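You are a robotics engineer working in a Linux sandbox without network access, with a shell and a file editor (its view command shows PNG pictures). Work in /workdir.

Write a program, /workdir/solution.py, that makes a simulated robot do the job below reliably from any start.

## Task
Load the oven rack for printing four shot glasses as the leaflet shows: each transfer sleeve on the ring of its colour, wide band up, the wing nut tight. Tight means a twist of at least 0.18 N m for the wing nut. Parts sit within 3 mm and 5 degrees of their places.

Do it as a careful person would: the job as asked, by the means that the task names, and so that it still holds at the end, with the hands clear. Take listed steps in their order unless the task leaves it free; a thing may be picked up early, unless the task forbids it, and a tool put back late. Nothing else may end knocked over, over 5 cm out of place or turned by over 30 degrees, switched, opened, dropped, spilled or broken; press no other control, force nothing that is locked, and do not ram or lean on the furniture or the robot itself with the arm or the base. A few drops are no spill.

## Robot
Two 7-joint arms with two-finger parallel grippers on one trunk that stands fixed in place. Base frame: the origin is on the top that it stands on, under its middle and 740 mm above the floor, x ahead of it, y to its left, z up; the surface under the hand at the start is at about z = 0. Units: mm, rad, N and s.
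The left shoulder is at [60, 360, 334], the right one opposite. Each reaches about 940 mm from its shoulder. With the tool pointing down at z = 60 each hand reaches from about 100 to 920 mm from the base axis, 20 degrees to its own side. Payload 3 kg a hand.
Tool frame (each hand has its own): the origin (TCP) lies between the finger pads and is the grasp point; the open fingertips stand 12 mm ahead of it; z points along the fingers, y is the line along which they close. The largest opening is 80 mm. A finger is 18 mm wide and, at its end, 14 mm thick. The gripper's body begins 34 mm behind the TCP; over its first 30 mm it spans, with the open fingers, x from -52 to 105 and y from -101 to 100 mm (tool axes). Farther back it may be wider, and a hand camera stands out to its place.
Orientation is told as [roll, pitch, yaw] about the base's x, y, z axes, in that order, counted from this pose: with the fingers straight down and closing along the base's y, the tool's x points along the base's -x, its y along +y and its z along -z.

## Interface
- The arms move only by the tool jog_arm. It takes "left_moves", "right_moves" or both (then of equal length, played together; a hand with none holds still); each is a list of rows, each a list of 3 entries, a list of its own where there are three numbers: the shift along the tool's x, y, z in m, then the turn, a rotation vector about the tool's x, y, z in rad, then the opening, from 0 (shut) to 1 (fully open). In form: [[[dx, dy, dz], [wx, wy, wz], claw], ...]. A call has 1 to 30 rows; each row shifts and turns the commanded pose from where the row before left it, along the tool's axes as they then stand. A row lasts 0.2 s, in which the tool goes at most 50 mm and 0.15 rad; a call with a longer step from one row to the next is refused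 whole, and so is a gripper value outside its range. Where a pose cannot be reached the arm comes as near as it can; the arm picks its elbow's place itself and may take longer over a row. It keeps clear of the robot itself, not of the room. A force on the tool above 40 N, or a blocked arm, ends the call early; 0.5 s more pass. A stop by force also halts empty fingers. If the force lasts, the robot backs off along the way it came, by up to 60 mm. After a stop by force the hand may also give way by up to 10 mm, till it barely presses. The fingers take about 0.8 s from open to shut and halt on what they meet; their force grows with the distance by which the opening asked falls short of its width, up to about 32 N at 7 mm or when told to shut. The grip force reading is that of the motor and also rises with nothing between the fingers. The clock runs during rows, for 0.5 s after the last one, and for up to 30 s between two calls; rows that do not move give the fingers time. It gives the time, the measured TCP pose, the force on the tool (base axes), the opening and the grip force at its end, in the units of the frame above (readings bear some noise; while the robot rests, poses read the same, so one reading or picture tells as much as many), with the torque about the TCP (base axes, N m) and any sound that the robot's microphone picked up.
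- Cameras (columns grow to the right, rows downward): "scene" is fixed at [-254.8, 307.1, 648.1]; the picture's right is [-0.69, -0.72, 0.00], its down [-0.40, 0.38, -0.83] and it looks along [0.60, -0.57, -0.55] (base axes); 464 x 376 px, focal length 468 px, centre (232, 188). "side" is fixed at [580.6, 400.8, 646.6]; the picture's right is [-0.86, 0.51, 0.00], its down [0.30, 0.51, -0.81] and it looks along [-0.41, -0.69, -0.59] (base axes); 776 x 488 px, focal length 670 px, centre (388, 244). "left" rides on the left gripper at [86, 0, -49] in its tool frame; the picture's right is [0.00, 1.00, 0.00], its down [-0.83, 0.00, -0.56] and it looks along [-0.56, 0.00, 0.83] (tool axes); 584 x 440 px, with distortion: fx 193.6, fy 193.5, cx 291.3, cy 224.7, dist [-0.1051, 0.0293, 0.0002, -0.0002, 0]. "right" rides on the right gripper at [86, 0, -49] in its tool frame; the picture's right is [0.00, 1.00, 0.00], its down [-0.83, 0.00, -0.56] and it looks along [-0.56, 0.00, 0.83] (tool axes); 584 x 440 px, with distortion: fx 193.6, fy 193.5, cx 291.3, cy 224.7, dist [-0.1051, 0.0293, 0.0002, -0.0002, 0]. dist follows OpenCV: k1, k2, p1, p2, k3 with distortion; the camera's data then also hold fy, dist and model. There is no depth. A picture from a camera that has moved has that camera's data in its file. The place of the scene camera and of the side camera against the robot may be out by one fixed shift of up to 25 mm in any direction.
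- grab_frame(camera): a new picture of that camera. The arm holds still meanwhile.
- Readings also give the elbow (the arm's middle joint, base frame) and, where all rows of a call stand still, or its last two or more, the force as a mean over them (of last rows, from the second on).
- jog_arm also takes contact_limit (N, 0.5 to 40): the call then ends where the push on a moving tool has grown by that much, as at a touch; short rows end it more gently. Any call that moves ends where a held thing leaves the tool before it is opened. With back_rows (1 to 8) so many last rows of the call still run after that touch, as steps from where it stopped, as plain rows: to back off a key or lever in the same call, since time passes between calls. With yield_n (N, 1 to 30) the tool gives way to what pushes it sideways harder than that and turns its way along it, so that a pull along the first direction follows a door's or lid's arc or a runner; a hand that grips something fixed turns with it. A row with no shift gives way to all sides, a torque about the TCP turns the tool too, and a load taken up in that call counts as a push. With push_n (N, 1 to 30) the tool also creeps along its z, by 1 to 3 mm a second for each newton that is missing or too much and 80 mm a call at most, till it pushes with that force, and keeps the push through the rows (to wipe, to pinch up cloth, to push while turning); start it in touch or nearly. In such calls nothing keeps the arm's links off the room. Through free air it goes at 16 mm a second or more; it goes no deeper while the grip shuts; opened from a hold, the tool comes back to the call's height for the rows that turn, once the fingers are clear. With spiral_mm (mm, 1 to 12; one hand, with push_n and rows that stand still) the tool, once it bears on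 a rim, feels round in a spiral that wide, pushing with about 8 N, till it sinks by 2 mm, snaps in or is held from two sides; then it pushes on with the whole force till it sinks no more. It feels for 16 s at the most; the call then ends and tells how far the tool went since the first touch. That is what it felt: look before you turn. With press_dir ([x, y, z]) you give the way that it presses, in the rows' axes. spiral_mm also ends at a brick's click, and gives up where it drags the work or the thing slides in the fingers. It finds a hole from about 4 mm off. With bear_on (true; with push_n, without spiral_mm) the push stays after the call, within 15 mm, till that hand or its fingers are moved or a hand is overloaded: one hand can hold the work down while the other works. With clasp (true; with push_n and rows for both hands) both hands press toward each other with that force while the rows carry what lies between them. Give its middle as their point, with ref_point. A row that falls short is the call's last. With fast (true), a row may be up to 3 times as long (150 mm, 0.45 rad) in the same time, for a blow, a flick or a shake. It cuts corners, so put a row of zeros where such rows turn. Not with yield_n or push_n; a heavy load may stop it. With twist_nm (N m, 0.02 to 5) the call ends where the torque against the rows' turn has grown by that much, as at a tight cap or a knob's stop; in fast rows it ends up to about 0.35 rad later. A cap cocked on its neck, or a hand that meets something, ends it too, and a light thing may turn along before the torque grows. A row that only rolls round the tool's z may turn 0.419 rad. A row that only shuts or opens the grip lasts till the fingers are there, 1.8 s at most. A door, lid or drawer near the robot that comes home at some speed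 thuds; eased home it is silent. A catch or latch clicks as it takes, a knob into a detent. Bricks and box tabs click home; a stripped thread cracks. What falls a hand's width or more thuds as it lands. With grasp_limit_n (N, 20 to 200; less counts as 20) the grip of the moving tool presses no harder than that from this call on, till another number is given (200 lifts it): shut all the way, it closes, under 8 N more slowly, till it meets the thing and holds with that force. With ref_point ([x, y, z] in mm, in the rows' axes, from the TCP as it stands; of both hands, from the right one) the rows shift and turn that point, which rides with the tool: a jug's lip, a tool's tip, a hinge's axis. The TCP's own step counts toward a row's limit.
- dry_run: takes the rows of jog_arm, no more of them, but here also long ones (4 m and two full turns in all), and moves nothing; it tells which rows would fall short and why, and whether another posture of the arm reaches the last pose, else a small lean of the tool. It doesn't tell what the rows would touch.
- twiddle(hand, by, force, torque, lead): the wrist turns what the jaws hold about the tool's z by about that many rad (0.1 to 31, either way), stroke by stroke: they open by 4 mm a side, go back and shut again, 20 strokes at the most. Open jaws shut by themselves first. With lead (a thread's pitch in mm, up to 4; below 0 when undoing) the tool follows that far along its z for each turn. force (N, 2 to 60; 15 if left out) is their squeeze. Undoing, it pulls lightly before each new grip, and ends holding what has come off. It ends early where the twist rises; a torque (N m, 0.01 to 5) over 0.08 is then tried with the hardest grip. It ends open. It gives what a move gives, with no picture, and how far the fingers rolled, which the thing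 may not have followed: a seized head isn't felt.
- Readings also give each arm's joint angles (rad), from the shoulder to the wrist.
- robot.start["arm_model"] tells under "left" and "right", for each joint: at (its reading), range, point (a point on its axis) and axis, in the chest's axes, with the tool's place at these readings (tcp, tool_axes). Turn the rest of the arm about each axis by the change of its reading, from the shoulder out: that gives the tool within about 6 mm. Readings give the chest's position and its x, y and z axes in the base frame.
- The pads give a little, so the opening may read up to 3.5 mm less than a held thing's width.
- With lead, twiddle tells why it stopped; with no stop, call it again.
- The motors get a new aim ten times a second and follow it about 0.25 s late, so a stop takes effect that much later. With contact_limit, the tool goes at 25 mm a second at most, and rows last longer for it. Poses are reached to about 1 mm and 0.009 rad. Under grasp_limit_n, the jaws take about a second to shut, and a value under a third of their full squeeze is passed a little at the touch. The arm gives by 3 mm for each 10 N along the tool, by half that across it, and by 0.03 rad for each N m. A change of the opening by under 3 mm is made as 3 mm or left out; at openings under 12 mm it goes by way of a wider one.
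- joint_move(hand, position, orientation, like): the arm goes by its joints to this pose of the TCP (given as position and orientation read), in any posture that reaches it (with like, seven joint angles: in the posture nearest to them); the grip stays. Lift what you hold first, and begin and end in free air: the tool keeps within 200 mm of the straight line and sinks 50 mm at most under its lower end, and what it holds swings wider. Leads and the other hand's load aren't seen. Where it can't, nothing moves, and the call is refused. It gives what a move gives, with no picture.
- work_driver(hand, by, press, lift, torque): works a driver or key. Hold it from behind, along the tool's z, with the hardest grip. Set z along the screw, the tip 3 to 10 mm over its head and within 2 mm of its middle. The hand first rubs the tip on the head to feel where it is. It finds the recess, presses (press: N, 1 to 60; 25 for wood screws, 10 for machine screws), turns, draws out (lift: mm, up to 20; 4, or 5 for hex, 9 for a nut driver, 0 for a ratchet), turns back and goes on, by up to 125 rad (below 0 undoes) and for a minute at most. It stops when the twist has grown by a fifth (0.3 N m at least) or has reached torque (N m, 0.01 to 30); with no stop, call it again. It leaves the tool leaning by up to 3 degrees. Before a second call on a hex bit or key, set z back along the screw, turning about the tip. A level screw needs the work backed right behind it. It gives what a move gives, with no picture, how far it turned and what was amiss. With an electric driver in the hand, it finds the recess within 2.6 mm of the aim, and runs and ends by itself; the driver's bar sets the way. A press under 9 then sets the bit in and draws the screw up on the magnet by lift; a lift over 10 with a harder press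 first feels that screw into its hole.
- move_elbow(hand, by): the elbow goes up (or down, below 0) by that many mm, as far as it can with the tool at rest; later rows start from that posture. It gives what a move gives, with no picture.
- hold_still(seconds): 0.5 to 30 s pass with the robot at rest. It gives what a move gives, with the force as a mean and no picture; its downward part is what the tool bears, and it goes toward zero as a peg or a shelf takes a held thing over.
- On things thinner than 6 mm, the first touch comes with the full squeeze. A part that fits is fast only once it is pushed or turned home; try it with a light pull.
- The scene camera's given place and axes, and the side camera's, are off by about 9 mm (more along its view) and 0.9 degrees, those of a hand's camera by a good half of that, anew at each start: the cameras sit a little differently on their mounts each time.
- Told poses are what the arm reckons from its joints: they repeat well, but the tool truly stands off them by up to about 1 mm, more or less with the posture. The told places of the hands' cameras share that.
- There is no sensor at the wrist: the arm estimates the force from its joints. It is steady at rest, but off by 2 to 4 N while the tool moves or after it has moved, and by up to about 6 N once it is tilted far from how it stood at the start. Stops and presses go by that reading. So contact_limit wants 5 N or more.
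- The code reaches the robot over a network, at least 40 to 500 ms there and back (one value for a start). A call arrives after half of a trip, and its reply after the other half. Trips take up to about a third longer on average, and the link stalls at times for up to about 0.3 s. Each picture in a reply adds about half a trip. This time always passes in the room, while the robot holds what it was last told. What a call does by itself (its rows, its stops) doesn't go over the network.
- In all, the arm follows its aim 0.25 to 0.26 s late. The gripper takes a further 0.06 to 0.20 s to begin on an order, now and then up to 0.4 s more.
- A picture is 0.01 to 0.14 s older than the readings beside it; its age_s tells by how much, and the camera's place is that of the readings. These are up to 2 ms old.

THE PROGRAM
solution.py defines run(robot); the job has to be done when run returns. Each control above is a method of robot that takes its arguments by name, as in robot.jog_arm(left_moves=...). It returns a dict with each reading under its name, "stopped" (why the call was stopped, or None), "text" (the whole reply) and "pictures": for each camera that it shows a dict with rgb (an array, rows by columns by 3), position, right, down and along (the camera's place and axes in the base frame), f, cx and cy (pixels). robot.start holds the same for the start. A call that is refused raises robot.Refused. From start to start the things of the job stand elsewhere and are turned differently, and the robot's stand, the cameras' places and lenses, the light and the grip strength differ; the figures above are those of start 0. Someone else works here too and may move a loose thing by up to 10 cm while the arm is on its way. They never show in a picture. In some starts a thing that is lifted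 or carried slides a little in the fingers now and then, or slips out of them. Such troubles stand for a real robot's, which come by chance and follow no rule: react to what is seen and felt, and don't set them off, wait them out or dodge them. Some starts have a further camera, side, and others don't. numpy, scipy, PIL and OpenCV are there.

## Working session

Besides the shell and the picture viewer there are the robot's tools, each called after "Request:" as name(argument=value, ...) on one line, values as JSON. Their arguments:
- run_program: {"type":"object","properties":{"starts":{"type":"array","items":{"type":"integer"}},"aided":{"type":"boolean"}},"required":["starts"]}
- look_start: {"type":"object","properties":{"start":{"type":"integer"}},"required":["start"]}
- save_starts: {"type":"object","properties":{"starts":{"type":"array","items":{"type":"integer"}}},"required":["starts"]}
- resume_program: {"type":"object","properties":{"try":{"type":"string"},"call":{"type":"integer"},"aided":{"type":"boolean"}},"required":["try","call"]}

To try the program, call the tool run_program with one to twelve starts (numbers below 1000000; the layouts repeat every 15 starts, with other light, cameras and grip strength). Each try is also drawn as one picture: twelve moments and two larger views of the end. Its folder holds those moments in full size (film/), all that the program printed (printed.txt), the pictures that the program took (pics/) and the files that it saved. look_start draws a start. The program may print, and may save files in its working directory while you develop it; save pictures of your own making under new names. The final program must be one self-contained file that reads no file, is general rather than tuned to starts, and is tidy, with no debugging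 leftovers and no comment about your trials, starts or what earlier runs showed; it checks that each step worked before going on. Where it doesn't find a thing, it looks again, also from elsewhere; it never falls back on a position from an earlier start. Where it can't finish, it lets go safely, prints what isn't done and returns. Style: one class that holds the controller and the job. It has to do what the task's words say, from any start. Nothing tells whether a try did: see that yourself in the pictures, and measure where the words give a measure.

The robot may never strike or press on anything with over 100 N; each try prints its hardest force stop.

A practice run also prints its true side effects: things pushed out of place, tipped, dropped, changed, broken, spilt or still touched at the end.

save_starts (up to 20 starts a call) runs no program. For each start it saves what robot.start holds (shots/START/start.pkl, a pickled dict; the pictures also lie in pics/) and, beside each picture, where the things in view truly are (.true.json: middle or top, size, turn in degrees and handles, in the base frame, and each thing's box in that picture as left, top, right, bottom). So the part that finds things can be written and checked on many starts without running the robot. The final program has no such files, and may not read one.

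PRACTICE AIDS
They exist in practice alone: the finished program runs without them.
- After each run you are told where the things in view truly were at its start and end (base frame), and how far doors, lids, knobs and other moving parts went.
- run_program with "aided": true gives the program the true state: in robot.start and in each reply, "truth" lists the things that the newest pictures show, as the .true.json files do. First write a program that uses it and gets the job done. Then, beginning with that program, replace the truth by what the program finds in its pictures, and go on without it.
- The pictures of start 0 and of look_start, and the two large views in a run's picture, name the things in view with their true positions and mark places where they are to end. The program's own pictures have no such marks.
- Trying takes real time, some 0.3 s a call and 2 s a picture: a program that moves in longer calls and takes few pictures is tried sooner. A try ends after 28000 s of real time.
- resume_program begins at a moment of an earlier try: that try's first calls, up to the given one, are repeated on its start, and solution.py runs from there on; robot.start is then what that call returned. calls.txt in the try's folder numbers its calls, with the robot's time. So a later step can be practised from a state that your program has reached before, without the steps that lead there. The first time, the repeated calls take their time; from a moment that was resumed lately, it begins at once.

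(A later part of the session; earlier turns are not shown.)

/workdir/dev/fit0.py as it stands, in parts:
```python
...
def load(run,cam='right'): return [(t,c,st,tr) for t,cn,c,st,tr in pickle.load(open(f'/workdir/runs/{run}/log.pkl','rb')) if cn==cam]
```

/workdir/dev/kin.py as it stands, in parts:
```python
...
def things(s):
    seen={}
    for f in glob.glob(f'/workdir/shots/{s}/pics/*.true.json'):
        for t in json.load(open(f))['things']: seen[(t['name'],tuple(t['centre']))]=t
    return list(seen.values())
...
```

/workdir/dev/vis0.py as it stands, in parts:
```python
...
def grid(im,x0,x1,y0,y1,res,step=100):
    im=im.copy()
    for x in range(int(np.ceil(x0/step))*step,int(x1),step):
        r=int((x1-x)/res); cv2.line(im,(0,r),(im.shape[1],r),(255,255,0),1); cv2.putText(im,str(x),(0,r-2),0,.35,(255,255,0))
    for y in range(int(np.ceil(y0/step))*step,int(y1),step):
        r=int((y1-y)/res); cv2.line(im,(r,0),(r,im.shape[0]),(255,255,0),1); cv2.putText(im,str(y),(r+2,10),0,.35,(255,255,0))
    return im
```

```bash
mkdir -p /workdir/src; cd /workdir/src; cat > a_head.py <<'E'
"""Loads the oven rack: glasses, transfer sleeves, wraps, hold-down cross, wing nut.

Lengths are in mm, angles in rad, places in the base frame.
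"""
from types import SimpleNamespace

import cv2
import numpy as np
from scipy.optimize import least_squares
from scipy.spatial.transform import Rotation

# The right arm. The left one is its mirror image in y, at the same joint angles.
SIDE = {'right': 1., 'left': -1.}
OTHER = {'right': 'left', 'left': 'right'}
SHOULDER = np.array([60., -360., 334.])
UPPER_ARM = np.array([82.5, 0., 316.])
FOREARM = np.array([-82.5, 0., 384.])
WRIST_TO_TCP = np.array([-88., 0., 207.])
JOINT_LOW = np.array([-2.862, -1.728, -2.862, .105, -2.862, -.576, -3.648])
JOINT_HIGH = np.array([2.862, 1.728, 2.862, 3.037, 2.862, 3.124, 2.077])
PARKED = np.array([0., -.6, 0., 2., 0., 2.2, 0.])
DOWN = np.diag([-1., 1., -1.])
UP = np.array([0., 0., 1.])

# Each link as runs of balls in its own frame: first ball, last ball (x, y, z, radius), count.
LINKS = [np.vstack([np.linspace(*run) for run in link]) for link in (
    [((0, 0, -320, 72), (0, 0, -215, 58), 4), ((-80, 0, -300, 75), (-30, 0, -260, 62), 2)],
    [((0, 0, -190, 56), (0, 0, -110, 56), 3), ((0, -20, -75, 56), (0, -72, 0, 57), 4),
     ((0, -40, 0, 56), (0, 0, 0, 56), 2)],
    [((0, 0, 190, 56), (0, 0, 110, 56), 3), ((0, 20, 75, 56), (0, 72, 0, 57), 4)],
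    [((0, 0, 235, 56), (82.5, 56, 316, 56), 4)],
    [((0, -56, 0, 56), (0, -10, 0, 56), 2), ((-30, -35, 30, 56), (-82.5, 0, 120, 56), 4)],
    [((0, 0, -240, 56), (0, 20, -195, 50), 2), ((0, 55, -160, 40), (0, 88, -60, 36), 4),
     ((0, 80, 0, 50), (0, 55, 0, 50), 2)],
    [((0, 0, 0, 50), (-88, 0, 0, 50), 4), ((-88, 0, -52, 46), (-88, 0, 25, 46), 3)],
    [((0, 0, -130, 46), (0, -60, -122, 25), 2), ((0, -72, -85, 31), (0, 75, -85, 31), 6),
     ((0, -77, -60, 25), (0, 77, -60, 25), 7), ((-36, 0, -56, 19), (-36, 0, -56, 19), 1),
     ((50, 0, -76, 12), (90, 0, -58, 24), 2)])]
PALM = np.vstack([np.linspace((x, -92, -42, 8.5), (x, 92, -42, 8.5), 13) for x in (-10, 10)]
                 + [np.linspace((-44, -12, -42, 9), (-44, 12, -42, 9), 3)])
FINGER = np.array([(0, 6, 4, 9), (0, 6, -6, 9), (0, 13, -18, 9), (0, 17, -30, 9)], float)
E
cat > b_math.py <<'E'


def turn(axis, angle):
    """Rotation matrices about the x (0), y (1) or z (2) axis."""
    angle = np.asarray(angle, float)
    i, j = (axis + 1) % 3, (axis + 2) % 3
    matrix = np.zeros(angle.shape + (3, 3))
    matrix[..., axis, axis] = 1
    matrix[..., i, i] = matrix[..., j, j] = np.cos(angle)
    matrix[..., j, i] = np.sin(angle)
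    matrix[..., i, j] = -np.sin(angle)
    return matrix


def attitude(yaw, pitch):
    """Tool axes that close level; a positive pitch brings the hand camera over the TCP."""
    return turn(2, yaw) @ turn(1, pitch) @ DOWN


def apply(matrix, vector):
    return (matrix @ np.asarray(vector, float)[..., None])[..., 0]


def inverse(matrix):
    return np.swapaxes(matrix, -1, -2)


def fold(angle, period=2 * np.pi):
    return (angle + period / 2) % period - period / 2


def length(vector):
    return np.linalg.norm(vector, axis=-1)


def link_frames(q):
    """Axes and origin of the right arm's stand, six links and tool."""
    axes = [np.broadcast_to(np.eye(3), q.shape[:-1] + (3, 3))]
    for joint in range(7):
        axes.append(axes[-1] @ turn(2 - joint % 2, q[..., joint]))
    shoulder = np.broadcast_to(SHOULDER, q.shape[:-1] + (3,))
    elbow = shoulder + apply(axes[3], UPPER_ARM)
    wrist = elbow + apply(axes[4], FOREARM)
    tcp = wrist + apply(axes[6], WRIST_TO_TCP)
    return list(zip(axes, [shoulder] * 4 + [elbow, wrist, wrist, tcp]))


def tool_pose(hand, q):
    mirror = np.diag([1, SIDE[hand], 1])
    axes, tcp = link_frames(q)[7]
    return tcp @ mirror, mirror @ axes @ mirror


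def joint_angles(hand, tcp, axes, q7, wrist_branch, shoulder_branch):
    """Closed-form inverse kinematics; also the distance to the nearest joint limit (-1: no solution)."""
    mirror = np.diag([1, SIDE[hand], 1])
    axes6 = mirror @ axes @ mirror @ turn(2, -q7)
    span = tcp @ mirror - apply(axes6, WRIST_TO_TCP) - SHOULDER
    upper, fore = length(UPPER_ARM), length(FOREARM)
    bend = ((span ** 2).sum(-1) - upper ** 2 - fore ** 2) / (2 * upper * fore)
    q4 = np.arccos(np.clip(bend, -1, 1)) + np.arccos(UPPER_ARM[2] / upper) + np.arccos(FOREARM[2] / fore)
    span4, span6 = apply(turn(1, -q4), UPPER_ARM) + FOREARM, apply(inverse(axes6), span)
    tip = span4[..., 2] / np.hypot(span6[..., 0], span6[..., 2])
    q6 = np.arctan2(-span6[..., 0], span6[..., 2]) + wrist_branch * np.arccos(np.clip(tip, -1, 1))
    q6 = fold(q6 - 1.3) + 1.3
    span5 = apply(turn(1, q6), span6)
    q5 = fold(np.arctan2(span4[..., 1], span4[..., 0]) - np.arctan2(span5[..., 1], span5[..., 0]))
    axes3 = axes6 @ turn(1, -q6) @ turn(2, -q5) @ turn(1, -q4)
    q1 = np.arctan2(shoulder_branch * axes3[..., 1, 2], shoulder_branch * axes3[..., 0, 2])
    q2 = shoulder_branch * np.arccos(np.clip(axes3[..., 2, 2], -1, 1))
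    q3 = np.arctan2(shoulder_branch * axes3[..., 2, 1], -shoulder_branch * axes3[..., 2, 0])
    q = np.stack(np.broadcast_arrays(q1, q2, q3, q4, q5, q6, q7), -1)
    slack = np.minimum(q - JOINT_LOW, JOINT_HIGH - q).min(-1)
    return q, np.where((abs(bend) < 1) & (abs(tip) < 1), slack, -1)


def placed(balls, axes, origin):
    centres = balls[..., :3] @ inverse(axes) + origin[..., None, :]
    return np.concatenate([centres, np.broadcast_to(balls[..., 3:], centres.shape[:-1] + (1,))], -1)


def arm_balls(hand, q):
    return [placed(balls, *frame) * [1, SIDE[hand], 1, 1] for balls, frame in zip(LINKS, link_frames(q))]


def hand_balls(hand, opening):
    finger = FINGER + [0, opening / 2, 0, 0]
    return np.vstack([LINKS[7] * [1, SIDE[hand], 1, 1], PALM, finger, finger * [1, -1, 1, 1]])


def ball_gap(first, second):
    """The least distance between two sets of balls."""
    a, b = first[..., :3], second[..., :3]
    square = (a * a).sum(-1)[..., :, None] + (b * b).sum(-1)[..., None, :] - 2 * a @ inverse(b)
    return (np.sqrt(np.maximum(square, 0)) - first[..., :, None, 3] - second[..., None, :, 3]).min((-1, -2))


def post_gap(balls, posts):
    """The least distance between balls and upright posts (x, y, radius, top)."""
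    balls, posts = balls.astype(np.float32), posts.astype(np.float32)
    beside = np.hypot(balls[..., None, 0] - posts[:, 0], balls[..., None, 1] - posts[:, 1]) - posts[:, 2]
    above = balls[..., None, 2] - posts[:, 3]
    gap = np.hypot(np.maximum(beside, 0), np.maximum(above, 0)) + np.minimum(np.maximum(beside, above), 0)
    return (gap.min(-1, initial=1e3) - balls[..., 3]).min(-1)
E
cat > d_move.py <<'E'

    # ---- readings and plain moves ----

    def pose(self, hand):
        axes = Rotation.from_euler('xyz', self.now[hand + '_orientation']).as_matrix() @ DOWN
        return np.array(self.now[hand + '_position']), axes

    def joints(self, hand):
        return np.array(self.now[hand + '_joint angles'])

    def jog(self, hand, rows, **options):
        """Plays rows of (shift in mm, turn); False if the call was stopped."""
        claw = self.opening[hand] / 80
        rows = [[(np.asarray(shift) / 1000).tolist(), np.asarray(spin, float).tolist(), claw] for shift, spin in rows]
        self.now = self.robot.jog_arm(**{hand + '_moves': rows}, **options)
        return not self.now['stopped']

    def line(self, hand, tcp, axes=None, step=20., **options):
        """Moves the TCP straight to a pose; False if the move was stopped."""
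        start, start_axes = self.pose(hand)
        spin = np.zeros(3) if axes is None else Rotation.from_matrix(start_axes.T @ axes).as_rotvec()
        count = int(np.clip(np.ceil(max(length(tcp - start) / step, length(spin) / .12)), 1, 30))
        steps = [start_axes @ Rotation.from_rotvec(spin * row / count).as_matrix() for row in range(count)]
        return self.jog(hand, [((tcp - start) @ at / count, spin / count) for at in steps], **options)

    def grip(self, hand, opening, **options):
        """Drives the fingers to an opening and returns the width that they reach."""
        self.opening[hand] = opening
        self.jog(hand, [(np.zeros(3), np.zeros(3))], **options)
        return self.now[hand + '_width']

    # ---- planning ----

    def room_gap(self, balls, posts):
        near = posts[posts[:, 3] > (balls[..., 2] - balls[..., 3]).min() - 40]
        wall = (np.minimum(balls[..., 1] - self.wall, balls[..., 2] + 8) - balls[..., 3]).min(-1)
        return np.minimum(wall, post_gap(balls, near))

    def arm_ease(self, hand, q, posts):
        """How well the links keep off the robot and the room: 1 is ample, 0 touches."""
        links = arm_balls(hand, q)
        other = np.concatenate(arm_balls(OTHER[hand], self.joints(OTHER[hand])))
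        robot = np.minimum(ball_gap(np.concatenate(links[:3], -2), np.concatenate(links[5:], -2)),
                           ball_gap(np.concatenate(links[3:], -2), other))
        room = np.minimum(self.room_gap(np.concatenate(links[2:5], -2), posts),
                          self.room_gap(np.concatenate(links[5:7], -2), posts))
        return np.minimum((robot - 12) / 20, room / 25)

    def postures(self, hand, points, axes, balls, posts):
        """For each tool attitude, the ease of a straight stroke through points and its first posture."""
        points = np.broadcast_to(points, (len(axes),) + points.shape[-2:]).transpose(1, 0, 2)
        reach = length(posts[:, :2] - points[0, :, :2].mean(0)) - posts[:, 2]
        hand_ease = self.room_gap(placed(balls, axes, points), posts[reach < 260]).min(0) / 8
        ease, best = np.full(len(axes), -1.), np.zeros((len(axes), 7))
        rolls = np.arange(JOINT_LOW[6] + .05, JOINT_HIGH[6], .1)
        for index in np.nonzero(hand_ease > 0)[0]:
            branches = [grid.ravel() for grid in np.meshgrid(rolls, [1, -1], [1, -1])]
            q, slack = joint_angles(hand, points[:, index, None], axes[index], *branches)
            swing = abs(np.diff(q, axis=0)).max((0, 2), initial=0)
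            valid = (slack.min(0) > .02) & (swing < .8)
            if valid.any():
                q, slack = q[:, valid], slack[:, valid]
                each = np.minimum(slack / .15, self.arm_ease(hand, q, posts[reach < 400])).min(0)
                each = np.minimum(each, min(hand_ease[index], 1.5)) - .04 * length(q[0] - self.joints(hand))
                ease[index], best[index] = each.max(), q[0, each.argmax()]
        return ease, best

    def travel_ease(self, hand, q, posts):
        balls = np.vstack([hand_balls(hand, self.opening[hand]), self.load[hand]])
        tcp, axes = tool_pose(hand, q)
        return np.minimum(self.arm_ease(hand, q, posts), self.room_gap(placed(balls, axes, tcp), posts) / 20)

    def route(self, hand, goal, posts):
        """A few joint-space corners that lead to the goal posture, or None."""
        start = self.joints(hand)
        floor = min(.8, .8 * self.travel_ease(hand, np.array([start, goal]), posts).min())
        floor = min(floor, floor / .64 - .05)

        def free(a, b):
            q = np.linspace(a, b, int(length(b - a) / .04) + 2)
            if (self.travel_ease(hand, q[::-5], posts) < floor).any():
                return False
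            away = np.minimum(length(q - start), length(q - goal))
            return (self.travel_ease(hand, q, posts) >= np.minimum(floor + away, .8)).all()

        if free(start, goal):
            return [goal]
        trees = [[[start]], [[goal]]]
        for attempt in range(1500):
            grown, met = trees[attempt % 2], trees[1 - attempt % 2]
            aim = start + (goal - start) * self.random.random() + self.random.normal(0, .3 + attempt / 600, 7)
            aim = np.clip(aim, JOINT_LOW + .1, JOINT_HIGH - .1)
            branch = min(grown, key=lambda way: length(way[-1] - aim))
            aim = branch[-1] + (aim - branch[-1]) * min(1, .7 / length(aim - branch[-1]))
            if not free(branch[-1], aim):
                continue
            grown.append(branch + [aim])
            facing = min(met, key=lambda way: length(way[-1] - aim))
            if free(aim, facing[-1]):
                way = (grown[-1] + facing[::-1])[::1 - 2 * (attempt % 2)]
                corners, at = [], 0
                while at < len(way) - 1:
                    at = next(to for to in range(len(way) - 1, at, -1) if to == at + 1 or free(way[at], way[to]))
                    corners.append(way[at])
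                return corners
        return None

    def swing(self, hand, goal, depth=0):
        """One straight move in joint space, in halves if the robot will not make it whole."""
        tcp, axes = tool_pose(hand, goal)
        try:
            self.now = self.robot.joint_move(hand=hand, position=tcp.tolist(), like=goal.tolist(),
                                             orientation=Rotation.from_matrix(axes @ DOWN).as_euler('xyz').tolist())
        except self.robot.Refused:
            middle = (self.joints(hand) + goal) / 2
            return depth < 2 and self.swing(hand, middle, depth + 1) and self.swing(hand, goal, depth + 1)
        return not self.now['stopped']

    def travel(self, hand, goal):
        """Takes the arm, with what it holds, to a posture around all that is known."""
        for _ in range(3):
            corners = self.route(hand, goal, self.posts())
            if corners is not None and all(self.swing(hand, corner) for corner in corners):
                return True
        return False
E
cat > ../dev/xbase.py <<'E'

# ---------- experiment helpers ----------
import pickle, time
np.set_printoptions(precision=3,suppress=True,linewidth=220)
class Rec:
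    def __init__(s,r,ctl): s.r=r; s.Refused=r.Refused; s.start=r.start; s.ctl=ctl; s.n=0; s.log=[]; s.quiet=False
    def __getattr__(s,name):
        def f(**k):
            t=time.time()
            try: o=getattr(s.r,name)(**k)
            except s.r.Refused as e:
                print('   REFUSED',name,k.get('position'),str(e)[:200]); raise
            s.n+=1
            if name=='grab_frame':
                c=k['camera']; s.log.append((s.ctl.tag,c,o['pictures'][c],{a:b for a,b in s.ctl.now.items() if a!='pictures'},o.get('truth')))
                print('  #%d pic %s %s [%d]'%(s.n,c,s.ctl.tag,len(s.log)-1))
            elif name=='dry_run': print('  #%d dry'%s.n,o['text'][:200])
            else:
                h=k.get('hand') or ('left' if 'left_moves' in k else 'right' if 'right_moves' in k else s.ctl.last); s.ctl.last=h
                ex={a:b for a,b in k.items() if a not in('left_moves','right_moves','hand','position','orientation','like')}
                print('  #%d %s %s t%.0f'%(s.n,name[:5],h[0],o['t']),o[h+'_position'],o[h+'_orientation'],'F',o[h+'_force'],'T',o[h+'_wrist_torque'],'w',o[h+'_width'],o[h+'_finger_force'],
                      'q',np.round(o[h+'_joint angles'],2).tolist(),'dq %.2f'%abs(np.array(k['like'])-o[h+'_joint angles']).max() if 'like' in k else '',ex or '',('STOP '+str(o['stopped'])) if o['stopped'] else '',
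                      {a:b for a,b in o.items() if not a.startswith(('left_','right_','chest')) and a not in('t','stopped','text','pictures','truth')} or '')
            return o
        return f
class X(RackLoader):
    def __init__(s,robot,truth):
        s.robot=Rec(robot,s); s.now=robot.start; s.tag=''; s.last='right'
        s.opening={h:robot.start[h+'_width'] for h in SIDE}; s.load={h:np.zeros((0,4)) for h in SIDE}; s.random=np.random.default_rng(0)
        s.T=truth; rk=[t for t in truth if 'rack' in t['name']][0]; s.c=np.array(rk['centre'][:2]); s.a=np.radians(rk['yaw']+90)
        s.wall=-590 if s.c[1]>-330 else -690
        s.P={i:[*t['centre'][:2],max(t['size'][:2])/2,t['foot_top_z'][1]] for i,t in enumerate(truth) if 'rack' not in t['name'] and 'label' not in t['name']}
        s.stack={n:[15.5,36] for n in ('blue','green','orange','pink')}
        fy=35 if s.c[1]>-330 else -65
        s.fixed=[[520+z*.6,y,20,z+10] for z in range(0,280,30) for y in range(-580,400,40)]+[[x,y,22,78] for x in np.linspace(395,480,4) for y in np.linspace(fy-42,fy+42,4)]+[[0,0,60,120]]
    def peg(s,n): return s.c+turn(2,s.a)[:2,:2]@(43.7*np.array(dict(blue=(1,1),green=(1,-1),orange=(-1,1),pink=(-1,-1))[n]))
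    def posts(s,skip=None): return np.array(s.fixed+[v for k,v in s.P.items() if k!=skip]+[[*s.c,6,118]]+[[*s.peg(n),*v] for n,v in s.stack.items() if n!=skip],float)
    def find(s,name,near=None):
        c=[i for i,t in enumerate(s.T) if name in t['name'] and i in s.P]
        return min(c,key=lambda i:0 if near is None else length(np.array(s.P[i][:2])-near))
    def snap(s,c,tag=None):
        if tag: s.tag=tag
        return s.robot.grab_frame(camera=c)
    def tru(s,c,*names):
        for t in s.snap(c).get('truth',[]):
            if any(n in t['name'] for n in names): print('     TRUTH',{k:v for k,v in t.items() if k!='box'})
    def best(s,hand,xy,zs,pitch,opening,skip,yaws=np.radians(np.arange(-180,180,10))):
        ax=attitude(np.asarray(yaws),pitch); e,q=s.postures(hand,np.array([[*xy,z] for z in zs]),ax,hand_balls(hand,opening),s.posts(skip))
        k=e.argmax(); print('best',hand,xy,zs,'ease %.2f yaw %.0f'%(e[k],np.degrees(yaws[k])),q[k]); assert e[k]>-.2; return ax[k],q[k]
    def save(s): pickle.dump(s.robot.log,open('log.pkl','wb'))
E
cat > ../dev/mkx.py <<'E'
import sys; sys.path.insert(0,'/workdir/dev')
from kin import things
s=int(sys.argv[2]); R=lambda f:open(f).read()
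T=[{k:v for k,v in t.items() if k!='box'} for t in things(s)]
open('/workdir/solution.py','w').write(R('/workdir/src/a_head.py')+R('/workdir/src/b_math.py')+'\n\nclass RackLoader:\n'+R('/workdir/src/d_move.py')+R('/workdir/dev/xbase.py')+'TRUTH=%r\n'%T+R(sys.argv[1])+'''
def run(robot):
    x=X(robot,TRUTH)
    try: job(x)
    finally: x.save()
''')
E
cat > ../dev/x1.py <<'E'
def P(xy,z): return np.array([*xy,z],float)
def carry(x,h,i,name,pitch,top,rad,op,wid,entry,seat,off=(0,0),g=8):
    xy=np.array(x.P[i][:2]); x.tag=name+str(i)
    ax,q=x.best(h,xy,[top+100,top+40,top-g],pitch,op,i)
    x.grip(h,op); assert x.travel(h,q)
    x.line(h,P(xy,top+25),ax); x.snap(h); x.line(h,P(xy,top-g),ax,10); x.grip(h,wid); del x.P[i]
    x.line(h,P(xy,top+100),ax); x.snap(h)
    x.load[h]=np.array([[*(ax.T@[0,0,g-z]),rad] for z in np.linspace(rad*.7,top-rad*.7,4)])
    t=x.peg(name)+off
    ax,q=x.best(h,t,[entry+top-g+40,entry+top-g,seat+top-g],pitch,op,name)
    assert x.travel(h,q); x.snap(h)
    x.line(h,P(t,entry+top-g+6),ax,10); x.line(h,P(t,entry+top-g+6),ax); x.snap(h)
    for z in (entry-5,entry-15,(entry+seat)/2,seat-3):
        if not x.line(h,P(t,z+top-g),ax,4,contact_limit=6): break
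    x.snap(h); x.grip(h,op); x.load[h]=np.zeros((0,4)); x.stack[name]=[max(rad,x.stack[name][0]),85]
    x.line(h,P(t,entry+top-g+10),ax); x.tru(h,x.T[i]['name'],'rack')
def job(x):
    x.line('left',x.pose('left')[0]+[0,0,80]); x.travel('right',PARKED)
    ax,q=x.best('left',x.c,[170,140,108],0,40,None)
    x.grip('left',40); x.travel('left',q); x.snap('left','rod'); x.line('left',P(x.c,108),ax,10); x.snap('left'); x.grip('left',0)
    x.robot.hold_still(seconds=.5)
    x.line('left',P(x.c,114),ax,2,contact_limit=20); x.robot.hold_still(seconds=.5); x.tru('left','rack')
    x.line('left',P(x.c,108),ax,2); x.grip('left',40); x.line('left',P(x.c,170),ax); x.tru('left','rack')
    x.travel('left',PARKED)
    carry(x,'right',x.find('shot glass',[446,-367]),'blue',np.radians(25),80,19,60,0,36,5)
    carry(x,'right',x.find('wave'),'blue',np.radians(25),74,21,60,40,85,5)
    carry(x,'right',x.find('wrap',[299,-148]),'blue',np.radians(25),64,26,70,50,85,5)
E
cd /workdir; python dev/mkx.py dev/x1.py 0; python -c "import solution"
```

```text
(no output)
```

Request:
run_program(starts=[0], aided=true)

```text
start 0: the program ran to its end; ended at 89 s after 80 calls; force stops 0; side effects: none; picture: runs/006_start0/film.png
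truly, at the start (base frame, mm): oven rack middle [234.0, -286.0, 59.0], turned -90.0 degrees; white shot glass middle [179.0, -428.0, 40.0], turned -70.0 degrees; sunrise transfer sleeve middle [370.0, -455.0, 37.0], turned -89.0 degrees; silicone wrap middle [223.0, -147.0, 32.0], turned -76.0 degrees; white shot glass middle [292.0, -414.0, 40.0], turned -76.0 degrees; flower transfer sleeve middle [160.0, -494.0, 37.0], turned -84.0 degrees; silicone wrap middle [106.0, -93.0, 32.0], turned -85.0 degrees; white shot glass middle [446.0, -367.0, 40.0], turned -96.0 degrees; mountain transfer sleeve middle [464.0, -524.0, 37.0], turned -86.0 degrees; silicone wrap middle [299.0, -148.0, 32.0], turned -80.0 degrees; white shot glass middle [371.0, -392.0, 40.0], turned -81.0 degrees; wave transfer sleeve middle [302.0, -522.0, 37.0], turned -15.0 degrees; silicone wrap middle [275.0, -54.0, 32.0], turned -96.0 degrees; hold-down cross middle [456.0, -108.0, 8.0], turned -102.0 degrees; wing nut middle [369.0, -242.0, 11.0], turned -18.0 degrees; shipping label middle [412.0, 35.0, 75.0], turned -90.0 degrees
truly, at the end (base frame, mm): oven rack middle [233.0, -287.0, 59.0], turned -90.0 degrees; white shot glass middle [179.0, -428.0, 40.0], turned -70.0 degrees; sunrise transfer sleeve middle [370.0, -455.0, 37.0], turned -89.0 degrees; silicone wrap middle [223.0, -147.0, 32.0], turned -76.0 degrees; white shot glass middle [292.0, -414.0, 40.0], turned -76.0 degrees; flower transfer sleeve middle [160.0, -494.0, 37.0], turned -84.0 degrees; silicone wrap middle [106.0, -93.0, 32.0], turned -85.0 degrees; white shot glass middle [277.0, -243.0, 48.0], turned -66.0 degrees; mountain transfer sleeve middle [464.0, -524.0, 37.0], turned -86.0 degrees; silicone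 wrap middle [278.0, -243.0, 40.0], turned -109.0 degrees; white shot glass middle [371.0, -392.0, 40.0], turned -81.0 degrees; wave transfer sleeve middle [278.0, -243.0, 45.0], turned -24.0 degrees; silicone wrap middle [275.0, -54.0, 32.0], turned -96.0 degrees; hold-down cross middle [456.0, -108.0, 8.0], turned -102.0 degrees; wing nut middle [369.0, -242.0, 11.0], turned -18.0 degrees; shipping label middle [412.0, 35.0, 75.0], turned -90.0 degrees
4 q [-0.77, -1.03, 1.44, 2.81, 0.97, 1.44, -0.67]  {'contact_limit': 6}  {"right joints allow a turn about the tool's z of": [0.524, -3.491]}
  #74 jog_a r t82 [277.9, -242.0, 125.5] [0.002, 0.436, 0.353] F [0.3, 1.7, -1.2] T [-0.25, 0.15, 0.0] w 50.6 3.0 q [-0.79, -1.02, 1.49, 2.81, 1.0, 1.4, -0.67]  {'contact_limit': 6}  {"right joints allow a turn about the tool's z of": [0.349, -3.491]}
  #75 jog_a r t84 [277.1, -242.5, 101.0] [-0.004, 0.436, 0.344] F [0.4, 1.0, -0.2] T [-0.1, -0.03, 0.02] w 50.6 3.4 q [-0.84, -1.0, 1.6, 2.81, 1.07, 1.35, -0.68]  {'contact_limit': 6}  {"right joints allow a turn about the tool's z of": [0.0, -3.491]}
  #76 jog_a r t86 [277.7, -242.9, 71.5] [-0.004, 0.436, 0.344] F [-0.1, 1.0, 1.1] T [-0.15, -0.06, 0.1] w 50.6 3.5 q [-0.93, -0.96, 1.72, 2.8, 1.14, 1.26, -0.7]  {'contact_limit': 6} STOP stopped in row 10 (right hand): the force on the tool changed by as much as was asked; the commanded pose now lies on the row's line, as far along as the tool got {"right joints allow a turn about the tool's z of": [0.0, -4.538], 'stopped in row 10 (right hand)': "the force on the tool changed by as much as was asked; the commanded pose now lies on the row's line, as far along as the tool got"}
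  #77 pic right blue9 [20]
  #78 jog_a r t88 [277.7, -242.7, 72.1] [-0.004, 0.436, 0.344] F [0.6, 1.1, 0.5] T [-0.16, 0.01, 0.07] w 69.7 0.0 q [-0.93, -0.96, 1.72, 2.8, 1.13, 1.26, -0.7]    {"right joints allow a turn about the tool's z of": [0.0, -4.538]}
  #79 jog_a r t89 [277.6, -242.7, 150.8] [0.003, 0.436, 0.355] F [0.7, 1.3, -0.8] T [-0.13, 0.09, 0.03] w 69.7 0.0 q [-0.74, -1.01, 1.38, 2.82, 0.92, 1.44, -0.65]    {"right joints allow a turn about the tool's z of": [0.698, -3.491]}
  #80 pic right blue9 [21]
     TRUTH {'name': 'oven rack', 'centre': [233.0, -287.0, 59.0], 'size': [170.0, 170.0, 118.0], 'yaw': -90.0, 'tilt': 0, 'foot_top_z': [0.0, 118.0]}
     TRUTH {'name': 'silicone wrap', 'centre': [223.0, -147.0, 32.0], 'size': [52.0, 51.0, 64.0], 'yaw': -76.0, 'tilt': 0, 'foot_top_z': [0.0, 64.0]}
     TRUTH {'name': 'silicone wrap', 'centre': [106.0, -93.0, 32.0], 'size': [52.0, 51.0, 64.0], 'yaw': -85.0, 'tilt': 0, 'foot_top_z': [0.0, 64.0]}
     TRUTH {'name': 'silicone wrap', 'centre': [278.0, -243.0, 40.0], 'size': [52.0, 51.0, 64.0], 'yaw': -109.0, 'tilt': 0, 'foot_top_z': [8.0, 72.0]}
     TRUTH {'name': 'silicone wrap', 'centre': [275.0, -54.0, 32.0], 'size': [52.0, 51.0, 64.0], 'yaw': -96.0, 'tilt': 0, 'foot_top_z': [0.0, 64.0]}
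```

```bash
cd /workdir; sed -e 's/{"\(left\|right\) joints allow.*//' -e 's/the commanded pose now lies.*//' runs/006_start0/printed.txt | cut -c1-230
```

```text
  #1 jog_a l t1 [609.1, -4.1, 375.1] [0.0, 0.0, 0.0] F [0.1, 1.4, -0.2] T [-0.16, -0.07, 0.01] w 79.9 0.0 q [0.5, 0.33, 0.1, 1.52, -0.03, 1.3, 0.61]    
  #2 joint r t4 [301.5, -360.2, 563.6] [-0.002, 0.456, -0.005] F [-0.9, 0.0, -0.9] T [-0.1, 0.0, 0.04] w 79.9 0.1 q [-0.0, -0.6, 0.0, 2.0, 0.0, 2.2, 0.0] dq 0.01   
best left [ 234. -286.] [170, 140, 108] ease 1.32 yaw -30 [ 0.547  0.803  0.932  1.685 -0.733  1.041  1.202]
  #3 jog_a l t5 [609.2, -4.2, 374.8] [0.0, 0.0, 0.0] F [0.2, 1.3, -0.1] T [-0.17, -0.06, 0.01] w 40.0 0.1 q [0.5, 0.33, 0.1, 1.52, -0.03, 1.3, 0.61]    
  #4 joint l t7 [233.2, -286.2, 170.4] [0.003, -0.002, -0.525] F [2.8, -0.1, -0.7] T [-0.03, 0.32, 0.08] w 40.0 0.0 q [0.56, 0.79, 0.92, 1.68, -0.72, 1.04, 1.2] dq 0.02   
  #5 pic left rod [0]
  #6 jog_a l t9 [234.8, -286.1, 107.2] [0.002, 0.002, -0.523] F [2.4, 0.9, 1.8] T [-0.1, 0.22, 0.05] w 40.0 0.1 q [0.61, 0.88, 0.83, 1.68, -0.78, 0.94, 1.22]    
  #7 pic left rod [1]
  #8 jog_a l t10 [234.8, -285.8, 107.4] [0.002, 0.0, -0.523] F [2.9, 2.7, 2.0] T [-0.12, 0.21, 0.07] w 7.6 31.9 q [0.61, 0.88, 0.83, 1.69, -0.78, 0.94, 1.22]    
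  #9 hold_ l t12 [234.8, -285.8, 107.4] [0.0, 0.0, -0.523] F [3.3, 2.3, 1.6] T [-0.28, 0.32, 0.03] w 7.6 31.8 q [0.61, 0.88, 0.83, 1.69, -0.78, 0.94, 1.22]  {'seconds': 0.5}  
  #10 jog_a l t13 [234.3, -285.1, 109.0] [-0.007, 0.005, -0.524] F [3.1, 0.6, -12.9] T [-0.11, 0.1, 0.01] w 7.6 32.5 q [0.6, 0.87, 0.83, 1.69, -0.77, 0.94, 1.22]  {'contact_limit': 20}  
  #11 hold_ l t14 [234.3, -285.9, 110.1] [-0.007, 0.003, -0.524] F [3.2, 0.1, -13.8] T [-0.07, 0.19, 0.01] w 7.6 31.8 q [0.6, 0.87, 0.83, 1.69, -0.77, 0.94, 1.22]  {'seconds': 0.5}  
  #12 pic left rod [2]
     TRUTH {'name': 'oven rack', 'centre': [233.0, -286.0, 61.0], 'size': [170.0, 170.0, 118.0], 'yaw': -90.0, 'tilt': 0, 'foot_top_z': [1.0, 121.0]}
  #13 jog_a l t15 [234.0, -286.5, 109.3] [0.002, 0.002, -0.524] F [2.5, 0.4, -13.5] T [-0.14, 0.12, -0.03] w 7.6 31.8 q [0.61, 0.87, 0.83, 1.68, -0.77, 0.95, 1.22]    
  #14 jog_a l t17 [234.2, -286.8, 107.8] [0.0, 0.0, -0.524] F [1.3, 0.3, -0.3] T [-0.09, 0.08, 0.02] w 39.4 0.1 q [0.62, 0.88, 0.83, 1.68, -0.78, 0.94, 1.22]    
  #15 jog_a l t19 [233.6, -285.8, 175.6] [0.0, -0.002, -0.524] F [0.8, -0.4, -1.1] T [-0.1, -0.08, -0.04] w 39.4 0.2 q [0.57, 0.77, 0.89, 1.69, -0.68, 1.03, 1.18]    
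  #16 pic left rod [3]
     TRUTH {'name': 'oven rack', 'centre': [233.0, -287.0, 59.0], 'size': [170.0, 170.0, 118.0], 'yaw': -90.0, 'tilt': 0, 'foot_top_z': [0.0, 118.0]}
  #17 joint l t22 [301.4, 360.4, 563.6] [-0.002, 0.455, -0.004] F [1.5, 2.0, -1.5] T [-0.07, 0.09, -0.06] w 39.4 0.0 q [0.0, -0.6, -0.0, 2.0, -0.0, 2.2, -0.0] dq 0.01   
best right [ 446. -367.] [180, 120, 72] ease 1.43 yaw -10 [-0.862  0.014  0.82   2.445  0.052  1.12   0.102]
  #18 jog_a r t23 [301.4, -360.3, 563.6] [0.0, 0.458, 0.002] F [1.2, 0.8, 0.2] T [-0.16, 0.1, 0.1] w 59.9 0.1 q [-0.0, -0.6, 0.0, 2.0, 0.0, 2.2, -0.0]    
  #19 joint r t25 [446.3, -367.3, 180.1] [0.0, 0.442, -0.175] F [0.2, 1.8, 0.0] T [-0.32, 0.1, 0.25] w 59.9 0.0 q [-0.71, 0.02, 0.67, 2.44, 0.05, 1.13, 0.1] dq 0.15   
  #20 jog_a r t26 [445.6, -366.3, 104.8] [0.002, 0.433, -0.173] F [0.6, 0.9, -0.4] T [-0.05, 0.04, 0.14] w 59.9 0.1 q [-0.78, 0.24, 0.72, 2.47, -0.13, 0.92, 0.23]    
  #21 pic right blue7 [4]
  #22 jog_a r t28 [446.8, -367.3, 71.6] [0.003, 0.431, -0.175] F [0.2, 0.9, -0.6] T [-0.16, 0.09, 0.16] w 59.9 0.1 q [-0.73, 0.35, 0.65, 2.46, -0.22, 0.85, 0.29]    
  #23 jog_a r t30 [446.8, -367.5, 71.6] [-0.004, 0.435, -0.177] F [0.0, 2.0, 0.8] T [-0.26, 0.02, 0.18] w 37.4 31.5 q [-0.73, 0.35, 0.65, 2.45, -0.22, 0.86, 0.3]    
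  #24 jog_a r t32 [445.8, -367.1, 180.2] [0.003, 0.438, -0.172] F [-0.2, 0.6, -0.9] T [-0.03, -0.02, 0.07] w 37.4 33.0 q [-0.78, 0.01, 0.74, 2.44, 0.06, 1.12, 0.1]    
  #25 pic right blue7 [5]
best right [ 277.7 -242.3] [148, 108, 77] ease 1.42 yaw 20 [-0.769 -1.128  1.423  2.804  0.985  1.531 -0.698]
  #26 joint r t34 [277.8, -242.3, 147.5] [0.002, 0.435, 0.351] F [0.2, 1.4, -2.1] T [-0.29, 0.16, 0.11] w 37.4 32.4 q [-0.78, -1.16, 1.43, 2.8, 1.0, 1.56, -0.71] dq 0.03   
  #27 pic right blue7 [6]
  #28 jog_a r t36 [277.3, -242.7, 114.7] [0.002, 0.435, 0.351] F [0.6, 1.7, -0.5] T [-0.27, 0.09, 0.17] w 37.4 32.4 q [-0.82, -1.06, 1.54, 2.81, 1.06, 1.43, -0.7]    
  #29 jog_a r t37 [278.2, -241.9, 114.0] [-0.003, 0.443, 0.349] F [-0.6, 1.2, -1.1] T [-0.14, 0.0, 0.17] w 37.4 31.8 q [-0.82, -1.03, 1.55, 2.8, 1.04, 1.4, -0.68]    
  #30 pic right blue7 [7]
  #31 jog_a r t38 [277.1, -242.8, 102.9] [0.0, 0.434, 0.351] F [0.1, 0.7, -1.3] T [-0.12, 0.17, 0.15] w 37.4 32.3 q [-0.84, -1.02, 1.59, 2.81, 1.07, 1.37, -0.69]  {'contact_limit': 6}  
  #32 jog_a r t39 [278.2, -242.6, 92.8] [-0.001, 0.436, 0.34] F [-1.0, -1.7, -1.1] T [-0.32, 0.19, 0.14] w 37.4 32.1 q [-0.87, -0.98, 1.63, 2.81, 1.09, 1.32, -0.68]  {'contact_limit': 6}  
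  #33 jog_a r t40 [277.5, -242.3, 92.3] [-0.007, 0.436, 0.347] F [0.0, -0.9, -1.9] T [-0.18, -0.01, 0.18] w 37.4 32.0 q [-0.87, -0.98, 1.63, 2.81, 1.08, 1.32, -0.68]  {'contact_limit': 6}  
  #34 jog_a r t41 [277.6, -242.3, 82.8] [-0.003, 0.434, 0.349] F [1.4, 0.6, -1.4] T [-0.32, 0.06, 0.07] w 37.4 31.7 q [-0.89, -0.98, 1.67, 2.8, 1.11, 1.3, -0.69]  {'contact_limit': 6} STOP stopped in row 5 (right hand): the force 
  #35 pic right blue7 [8]
  #36 jog_a r t43 [278.5, -241.5, 83.1] [0.005, 0.438, 0.352] F [0.4, 1.2, 0.3] T [-0.19, 0.03, 0.11] w 60.5 0.0 q [-0.9, -0.97, 1.67, 2.8, 1.11, 1.3, -0.7]    
  #37 jog_a r t44 [276.8, -242.8, 118.1] [-0.003, 0.429, 0.347] F [0.6, 0.4, -0.4] T [-0.05, 0.16, -0.01] w 60.5 0.1 q [-0.79, -0.98, 1.51, 2.82, 1.01, 1.36, -0.66]    
  #38 pic right blue7 [9]
     TRUTH {'name': 'oven rack', 'centre': [233.0, -287.0, 59.0], 'size': [170.0, 170.0, 118.0], 'yaw': -90.0, 'tilt': 0, 'foot_top_z': [0.0, 118.0]}
     TRUTH {'name': 'white shot glass', 'centre': [179.0, -428.0, 40.0], 'size': [38.0, 38.0, 80.0], 'yaw': -70.0, 'tilt': 0, 'foot_top_z': [0.0, 80.0]}
     TRUTH {'name': 'white shot glass', 'centre': [292.0, -414.0, 40.0], 'size': [38.0, 38.0, 80.0], 'yaw': -76.0, 'tilt': 0, 'foot_top_z': [0.0, 80.0]}
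     TRUTH {'name': 'white shot glass', 'centre': [276.0, -243.0, 48.0], 'size': [38.0, 38.0, 80.0], 'yaw': -66.0, 'tilt': 0, 'foot_top_z': [8.0, 88.0]}
     TRUTH {'name': 'white shot glass', 'centre': [371.0, -392.0, 40.0], 'size': [38.0, 38.0, 80.0], 'yaw': -81.0, 'tilt': 0, 'foot_top_z': [0.0, 80.0]}
best right [ 302. -522.] [174, 114, 66] ease -0.02 yaw 50 [-1.382 -0.908  1.296  2.95   0.631  0.843 -1.698]
  #39 jog_a r t44 [276.8, -242.6, 117.9] [-0.001, 0.431, 0.347] F [0.6, 0.5, -0.4] T [-0.06, 0.16, -0.01] w 60.5 0.1 q [-0.8, -0.98, 1.51, 2.82, 1.01, 1.36, -0.66]    
  #40 joint r t47 [301.6, -522.1, 173.9] [-0.002, 0.436, 0.871] F [1.2, 1.6, -1.1] T [-0.24, 0.25, 0.1] w 60.5 0.0 q [-1.37, -0.88, 1.28, 2.96, 0.6, 0.83, -1.67] dq 0.03   
  #41 jog_a r t48 [302.7, -521.6, 98.9] [-0.002, 0.436, 0.871] F [0.6, 0.6, 0.2] T [-0.02, 0.08, 0.15] w 60.5 0.0 q [-1.68, -0.67, 1.66, 2.95, 0.68, 0.52, -1.62]    
  #42 pic right blue11 [10]
  #43 jog_a r t50 [301.6, -522.0, 66.9] [-0.002, 0.436, 0.871] F [0.1, 0.7, 0.5] T [-0.02, 0.05, -0.01] w 60.5 0.0 q [-1.9, -0.62, 1.91, 2.93, 0.72, 0.38, -1.6]    
  #44 jog_a r t51 [301.6, -521.8, 66.7] [0.009, 0.435, 0.875] F [-0.4, 1.6, 0.4] T [-0.1, -0.05, 0.06] w 41.2 6.3 q [-1.91, -0.62, 1.9, 2.92, 0.71, 0.39, -1.61]    
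  #45 jog_a r t53 [302.1, -521.5, 173.5] [-0.002, 0.435, 0.871] F [0.0, 1.4, 0.0] T [-0.19, -0.01, 0.04] w 41.2 7.0 q [-1.36, -0.87, 1.27, 2.96, 0.59, 0.82, -1.66]    
  #46 pic right blue11 [11]
best right [ 277.7 -242.3] [191, 151, 71] ease 1.45 yaw 40 [-0.673 -1.298  1.326  2.783  0.879  1.635 -0.998]
  #47 joint r t55 [277.3, -242.2, 191.2] [0.003, 0.44, 0.704] F [1.4, 1.1, -0.2] T [-0.21, 0.25, 0.01] w 41.2 6.5 q [-0.64, -1.2, 1.3, 2.79, 0.83, 1.57, -0.95] dq 0.09   
  #48 pic right blue11 [12]
  #49 jog_a r t57 [278.1, -242.6, 156.9] [-0.005, 0.431, 0.691] F [0.3, 0.7, 0.5] T [0.01, 0.06, 0.04] w 41.2 6.3 q [-0.67, -1.18, 1.42, 2.81, 0.93, 1.49, -0.94]    
  #50 jog_a r t58 [277.8, -241.9, 157.2] [0.002, 0.438, 0.702] F [-0.2, 0.5, -0.2] T [0.0, 0.03, 0.05] w 41.2 6.1 q [-0.67, -1.17, 1.42, 2.81, 0.92, 1.49, -0.95]    
  #51 pic right blue11 [13]
  #52 jog_a r t59 [277.6, -242.3, 145.3] [0.0, 0.436, 0.7] F [-0.2, 0.3, -0.4] T [-0.03, 0.06, 0.06] w 41.2 6.2 q [-0.68, -1.16, 1.46, 2.81, 0.95, 1.46, -0.95]  {'contact_limit': 6}  
  #53 jog_a r t60 [277.8, -242.6, 136.5] [0.0, 0.438, 0.691] F [0.1, 1.1, 0.0] T [-0.1, 0.14, 0.04] w 41.2 6.8 q [-0.7, -1.15, 1.49, 2.82, 0.98, 1.44, -0.94]  {'contact_limit': 6}  
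  #54 jog_a r t62 [278.1, -242.2, 110.5] [0.0, 0.438, 0.7] F [0.6, 0.2, -0.4] T [-0.12, 0.12, -0.02] w 41.2 6.6 q [-0.74, -1.13, 1.59, 2.81, 1.05, 1.38, -0.96]  {'contact_limit': 6}  
  #55 jog_a r t65 [278.1, -242.5, 74.5] [0.002, 0.431, 0.7] F [0.5, 1.4, -0.6] T [-0.19, 0.18, 0.05] w 41.6 7.5 q [-0.83, -0.99, 1.73, 2.81, 1.09, 1.2, -0.93]  {'contact_limit': 6} STOP stopped in row 11 (right hand): the force on
  #56 pic right blue11 [14]
  #57 jog_a r t66 [278.1, -242.5, 74.5] [0.002, 0.431, 0.7] F [0.5, 1.4, -0.5] T [-0.19, 0.17, 0.06] w 59.6 0.1 q [-0.83, -0.99, 1.73, 2.81, 1.09, 1.2, -0.93]    
  #58 jog_a r t68 [277.6, -241.5, 161.0] [0.0, 0.434, 0.702] F [0.7, 1.6, 1.3] T [-0.05, 0.02, 0.13] w 59.6 0.0 q [-0.63, -1.06, 1.37, 2.82, 0.85, 1.41, -0.88]    
  #59 pic right blue11 [15]
     TRUTH {'name': 'oven rack', 'centre': [233.0, -287.0, 59.0], 'size': [170.0, 170.0, 118.0], 'yaw': -90.0, 'tilt': 0, 'foot_top_z': [0.0, 118.0]}
     TRUTH {'name': 'wave transfer sleeve', 'centre': [278.0, -243.0, 45.0], 'size': [42.0, 42.0, 74.0], 'yaw': -24.0, 'tilt': 0, 'foot_top_z': [8.0, 82.0]}
best right [ 299. -148.] [164, 104, 56] ease 1.49 yaw 50 [-0.66  -0.937  1.475  2.605  0.79   1.371 -0.798]
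  #60 jog_a r t69 [277.6, -241.5, 160.8] [0.0, 0.436, 0.702] F [0.5, 1.7, 1.4] T [-0.06, 0.0, 0.13] w 69.5 0.1 q [-0.64, -1.06, 1.37, 2.82, 0.85, 1.41, -0.88]    
  #61 joint r t70 [299.1, -148.0, 163.7] [-0.003, 0.44, 0.871] F [-0.1, -0.3, 1.5] T [0.02, -0.06, 0.16] w 69.5 0.2 q [-0.66, -0.94, 1.48, 2.6, 0.79, 1.37, -0.8] dq 0.00   
  #62 jog_a r t72 [298.7, -147.7, 89.1] [0.005, 0.438, 0.873] F [-0.2, 1.3, 0.4] T [-0.2, 0.08, 0.04] w 69.5 0.0 q [-0.82, -0.93, 1.75, 2.6, 0.94, 1.22, -0.83]    
  #63 pic right blue9 [16]
  #64 jog_a r t73 [299.1, -148.3, 56.6] [-0.003, 0.431, 0.876] F [0.1, 1.1, 0.5] T [0.02, -0.05, 0.1] w 69.5 0.1 q [-0.89, -0.94, 1.87, 2.59, 1.02, 1.14, -0.85]    
  #65 jog_a r t74 [299.1, -148.4, 56.7] [-0.003, 0.43, 0.876] F [0.8, 1.5, 1.1] T [-0.04, -0.01, 0.1] w 49.7 0.8 q [-0.89, -0.94, 1.87, 2.59, 1.02, 1.14, -0.85]    
  #66 jog_a r t76 [299.1, -147.7, 163.7] [-0.004, 0.433, 0.869] F [0.2, 1.3, -0.5] T [-0.11, -0.08, 0.08] w 49.9 1.0 q [-0.66, -0.93, 1.48, 2.61, 0.78, 1.36, -0.79]    
  #67 pic right blue9 [17]
best right [ 277.7 -242.3] [181, 141, 61] ease 1.48 yaw 20 [-0.741 -1.174  1.312  2.787  0.905  1.618 -0.698]
  #68 joint r t77 [277.6, -242.5, 180.3] [0.0, 0.436, 0.344] F [0.0, 2.4, -0.6] T [-0.22, -0.02, 0.24] w 50.0 1.6 q [-0.71, -1.09, 1.29, 2.8, 0.86, 1.55, -0.65] dq 0.09   
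  #69 pic right blue9 [18]
  #70 jog_a r t79 [277.7, -242.5, 146.8] [0.002, 0.437, 0.359] F [-0.2, 0.9, -0.6] T [-0.13, 0.06, 0.15] w 50.6 3.3 q [-0.75, -1.05, 1.41, 2.81, 0.95, 1.46, -0.67]    
  #71 jog_a r t80 [278.0, -242.2, 147.2] [0.0, 0.436, 0.342] F [0.4, 2.9, -0.7] T [-0.31, 0.1, 0.18] w 50.6 3.7 q [-0.76, -1.05, 1.41, 2.81, 0.95, 1.47, -0.66]    
  #72 pic right blue9 [19]
  #73 jog_a r t81 [277.8, -242.0, 137.0] [0.002, 0.436, 0.353] F [-0.2, 1.5, -0.4] T [-0.16, -0.02, 0.08] w 50.6 3.4 q [-0.77, -1.03, 1.44, 2.81, 0.97, 1.44, -0.67]  {'contact_limit': 6}  
  #74 jog_a r t82 [277.9, -242.0, 125.5] [0.002, 0.436, 0.353] F [0.3, 1.7, -1.2] T [-0.25, 0.15, 0.0] w 50.6 3.0 q [-0.79, -1.02, 1.49, 2.81, 1.0, 1.4, -0.67]  {'contact_limit': 6}  
  #75 jog_a r t84 [277.1, -242.5, 101.0] [-0.004, 0.436, 0.344] F [0.4, 1.0, -0.2] T [-0.1, -0.03, 0.02] w 50.6 3.4 q [-0.84, -1.0, 1.6, 2.81, 1.07, 1.35, -0.68]  {'contact_limit': 6}  
  #76 jog_a r t86 [277.7, -242.9, 71.5] [-0.004, 0.436, 0.344] F [-0.1, 1.0, 1.1] T [-0.15, -0.06, 0.1] w 50.6 3.5 q [-0.93, -0.96, 1.72, 2.8, 1.14, 1.26, -0.7]  {'contact_limit': 6} STOP stopped in row 10 (right hand): the force 
  #77 pic right blue9 [20]
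  #78 jog_a r t88 [277.7, -242.7, 72.1] [-0.004, 0.436, 0.344] F [0.6, 1.1, 0.5] T [-0.16, 0.01, 0.07] w 69.7 0.0 q [-0.93, -0.96, 1.72, 2.8, 1.13, 1.26, -0.7]    
  #79 jog_a r t89 [277.6, -242.7, 150.8] [0.003, 0.436, 0.355] F [0.7, 1.3, -0.8] T [-0.13, 0.09, 0.03] w 69.7 0.0 q [-0.74, -1.01, 1.38, 2.82, 0.92, 1.44, -0.65]    
  #80 pic right blue9 [21]
     TRUTH {'name': 'oven rack', 'centre': [233.0, -287.0, 59.0], 'size': [170.0, 170.0, 118.0], 'yaw': -90.0, 'tilt': 0, 'foot_top_z': [0.0, 118.0]}
     TRUTH {'name': 'silicone wrap', 'centre': [223.0, -147.0, 32.0], 'size': [52.0, 51.0, 64.0], 'yaw': -76.0, 'tilt': 0, 'foot_top_z': [0.0, 64.0]}
     TRUTH {'name': 'silicone wrap', 'centre': [106.0, -93.0, 32.0], 'size': [52.0, 51.0, 64.0], 'yaw': -85.0, 'tilt': 0, 'foot_top_z': [0.0, 64.0]}
     TRUTH {'name': 'silicone wrap', 'centre': [278.0, -243.0, 40.0], 'size': [52.0, 51.0, 64.0], 'yaw': -109.0, 'tilt': 0, 'foot_top_z': [8.0, 72.0]}
     TRUTH {'name': 'silicone wrap', 'centre': [275.0, -54.0, 32.0], 'size': [52.0, 51.0, 64.0], 'yaw': -96.0, 'tilt': 0, 'foot_top_z': [0.0, 64.0]}
```

```bash
cd /workdir; ls runs/006_start0/pics | grep png | tr '\n' ' '; python dev/mont.py runs/006_start0/pics/0{21,27,30,42,48,51,63,67,69,72,77,80}_right.png -c 3 -s 1.05 -g 1.3 -o tmp/m.png
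```

```text
000_left.png 000_right.png 000_scene.png 000_side.png 006_left.png 008_left.png 014_left.png 019_left.png 025_right.png 030_right.png 032_right.png 036_right.png 041_right.png 045_right.png 050_right.png 054_right.png 057_right.png 060_right.png 066_right.png 070_right.png 074_right.png 079_right.png 081_right.png 085_right.png 091_right.png 095_right.png Traceback (most recent call last):
  File "/workdir/dev/mont.py", line 20, in <module>
    a=a.parse_args(); mont(a.f,a.o,a.c,a.s,a.g,a.r,a.x)
                      ~~~~^^^^^^^^^^^^^^^^^^^^^^^^^^^^^
  File "/workdir/dev/mont.py", line 6, in mont
    im=Image.open(f).convert('RGB') if isinstance(f,str) else Image.fromarray(f)
       ~~~~~~~~~~^^^
    fp = builtins.open(filename, "rb")
FileNotFoundError: [Errno 2] No such file or directory: 'runs/006_start0/pics/021_right.png'
```

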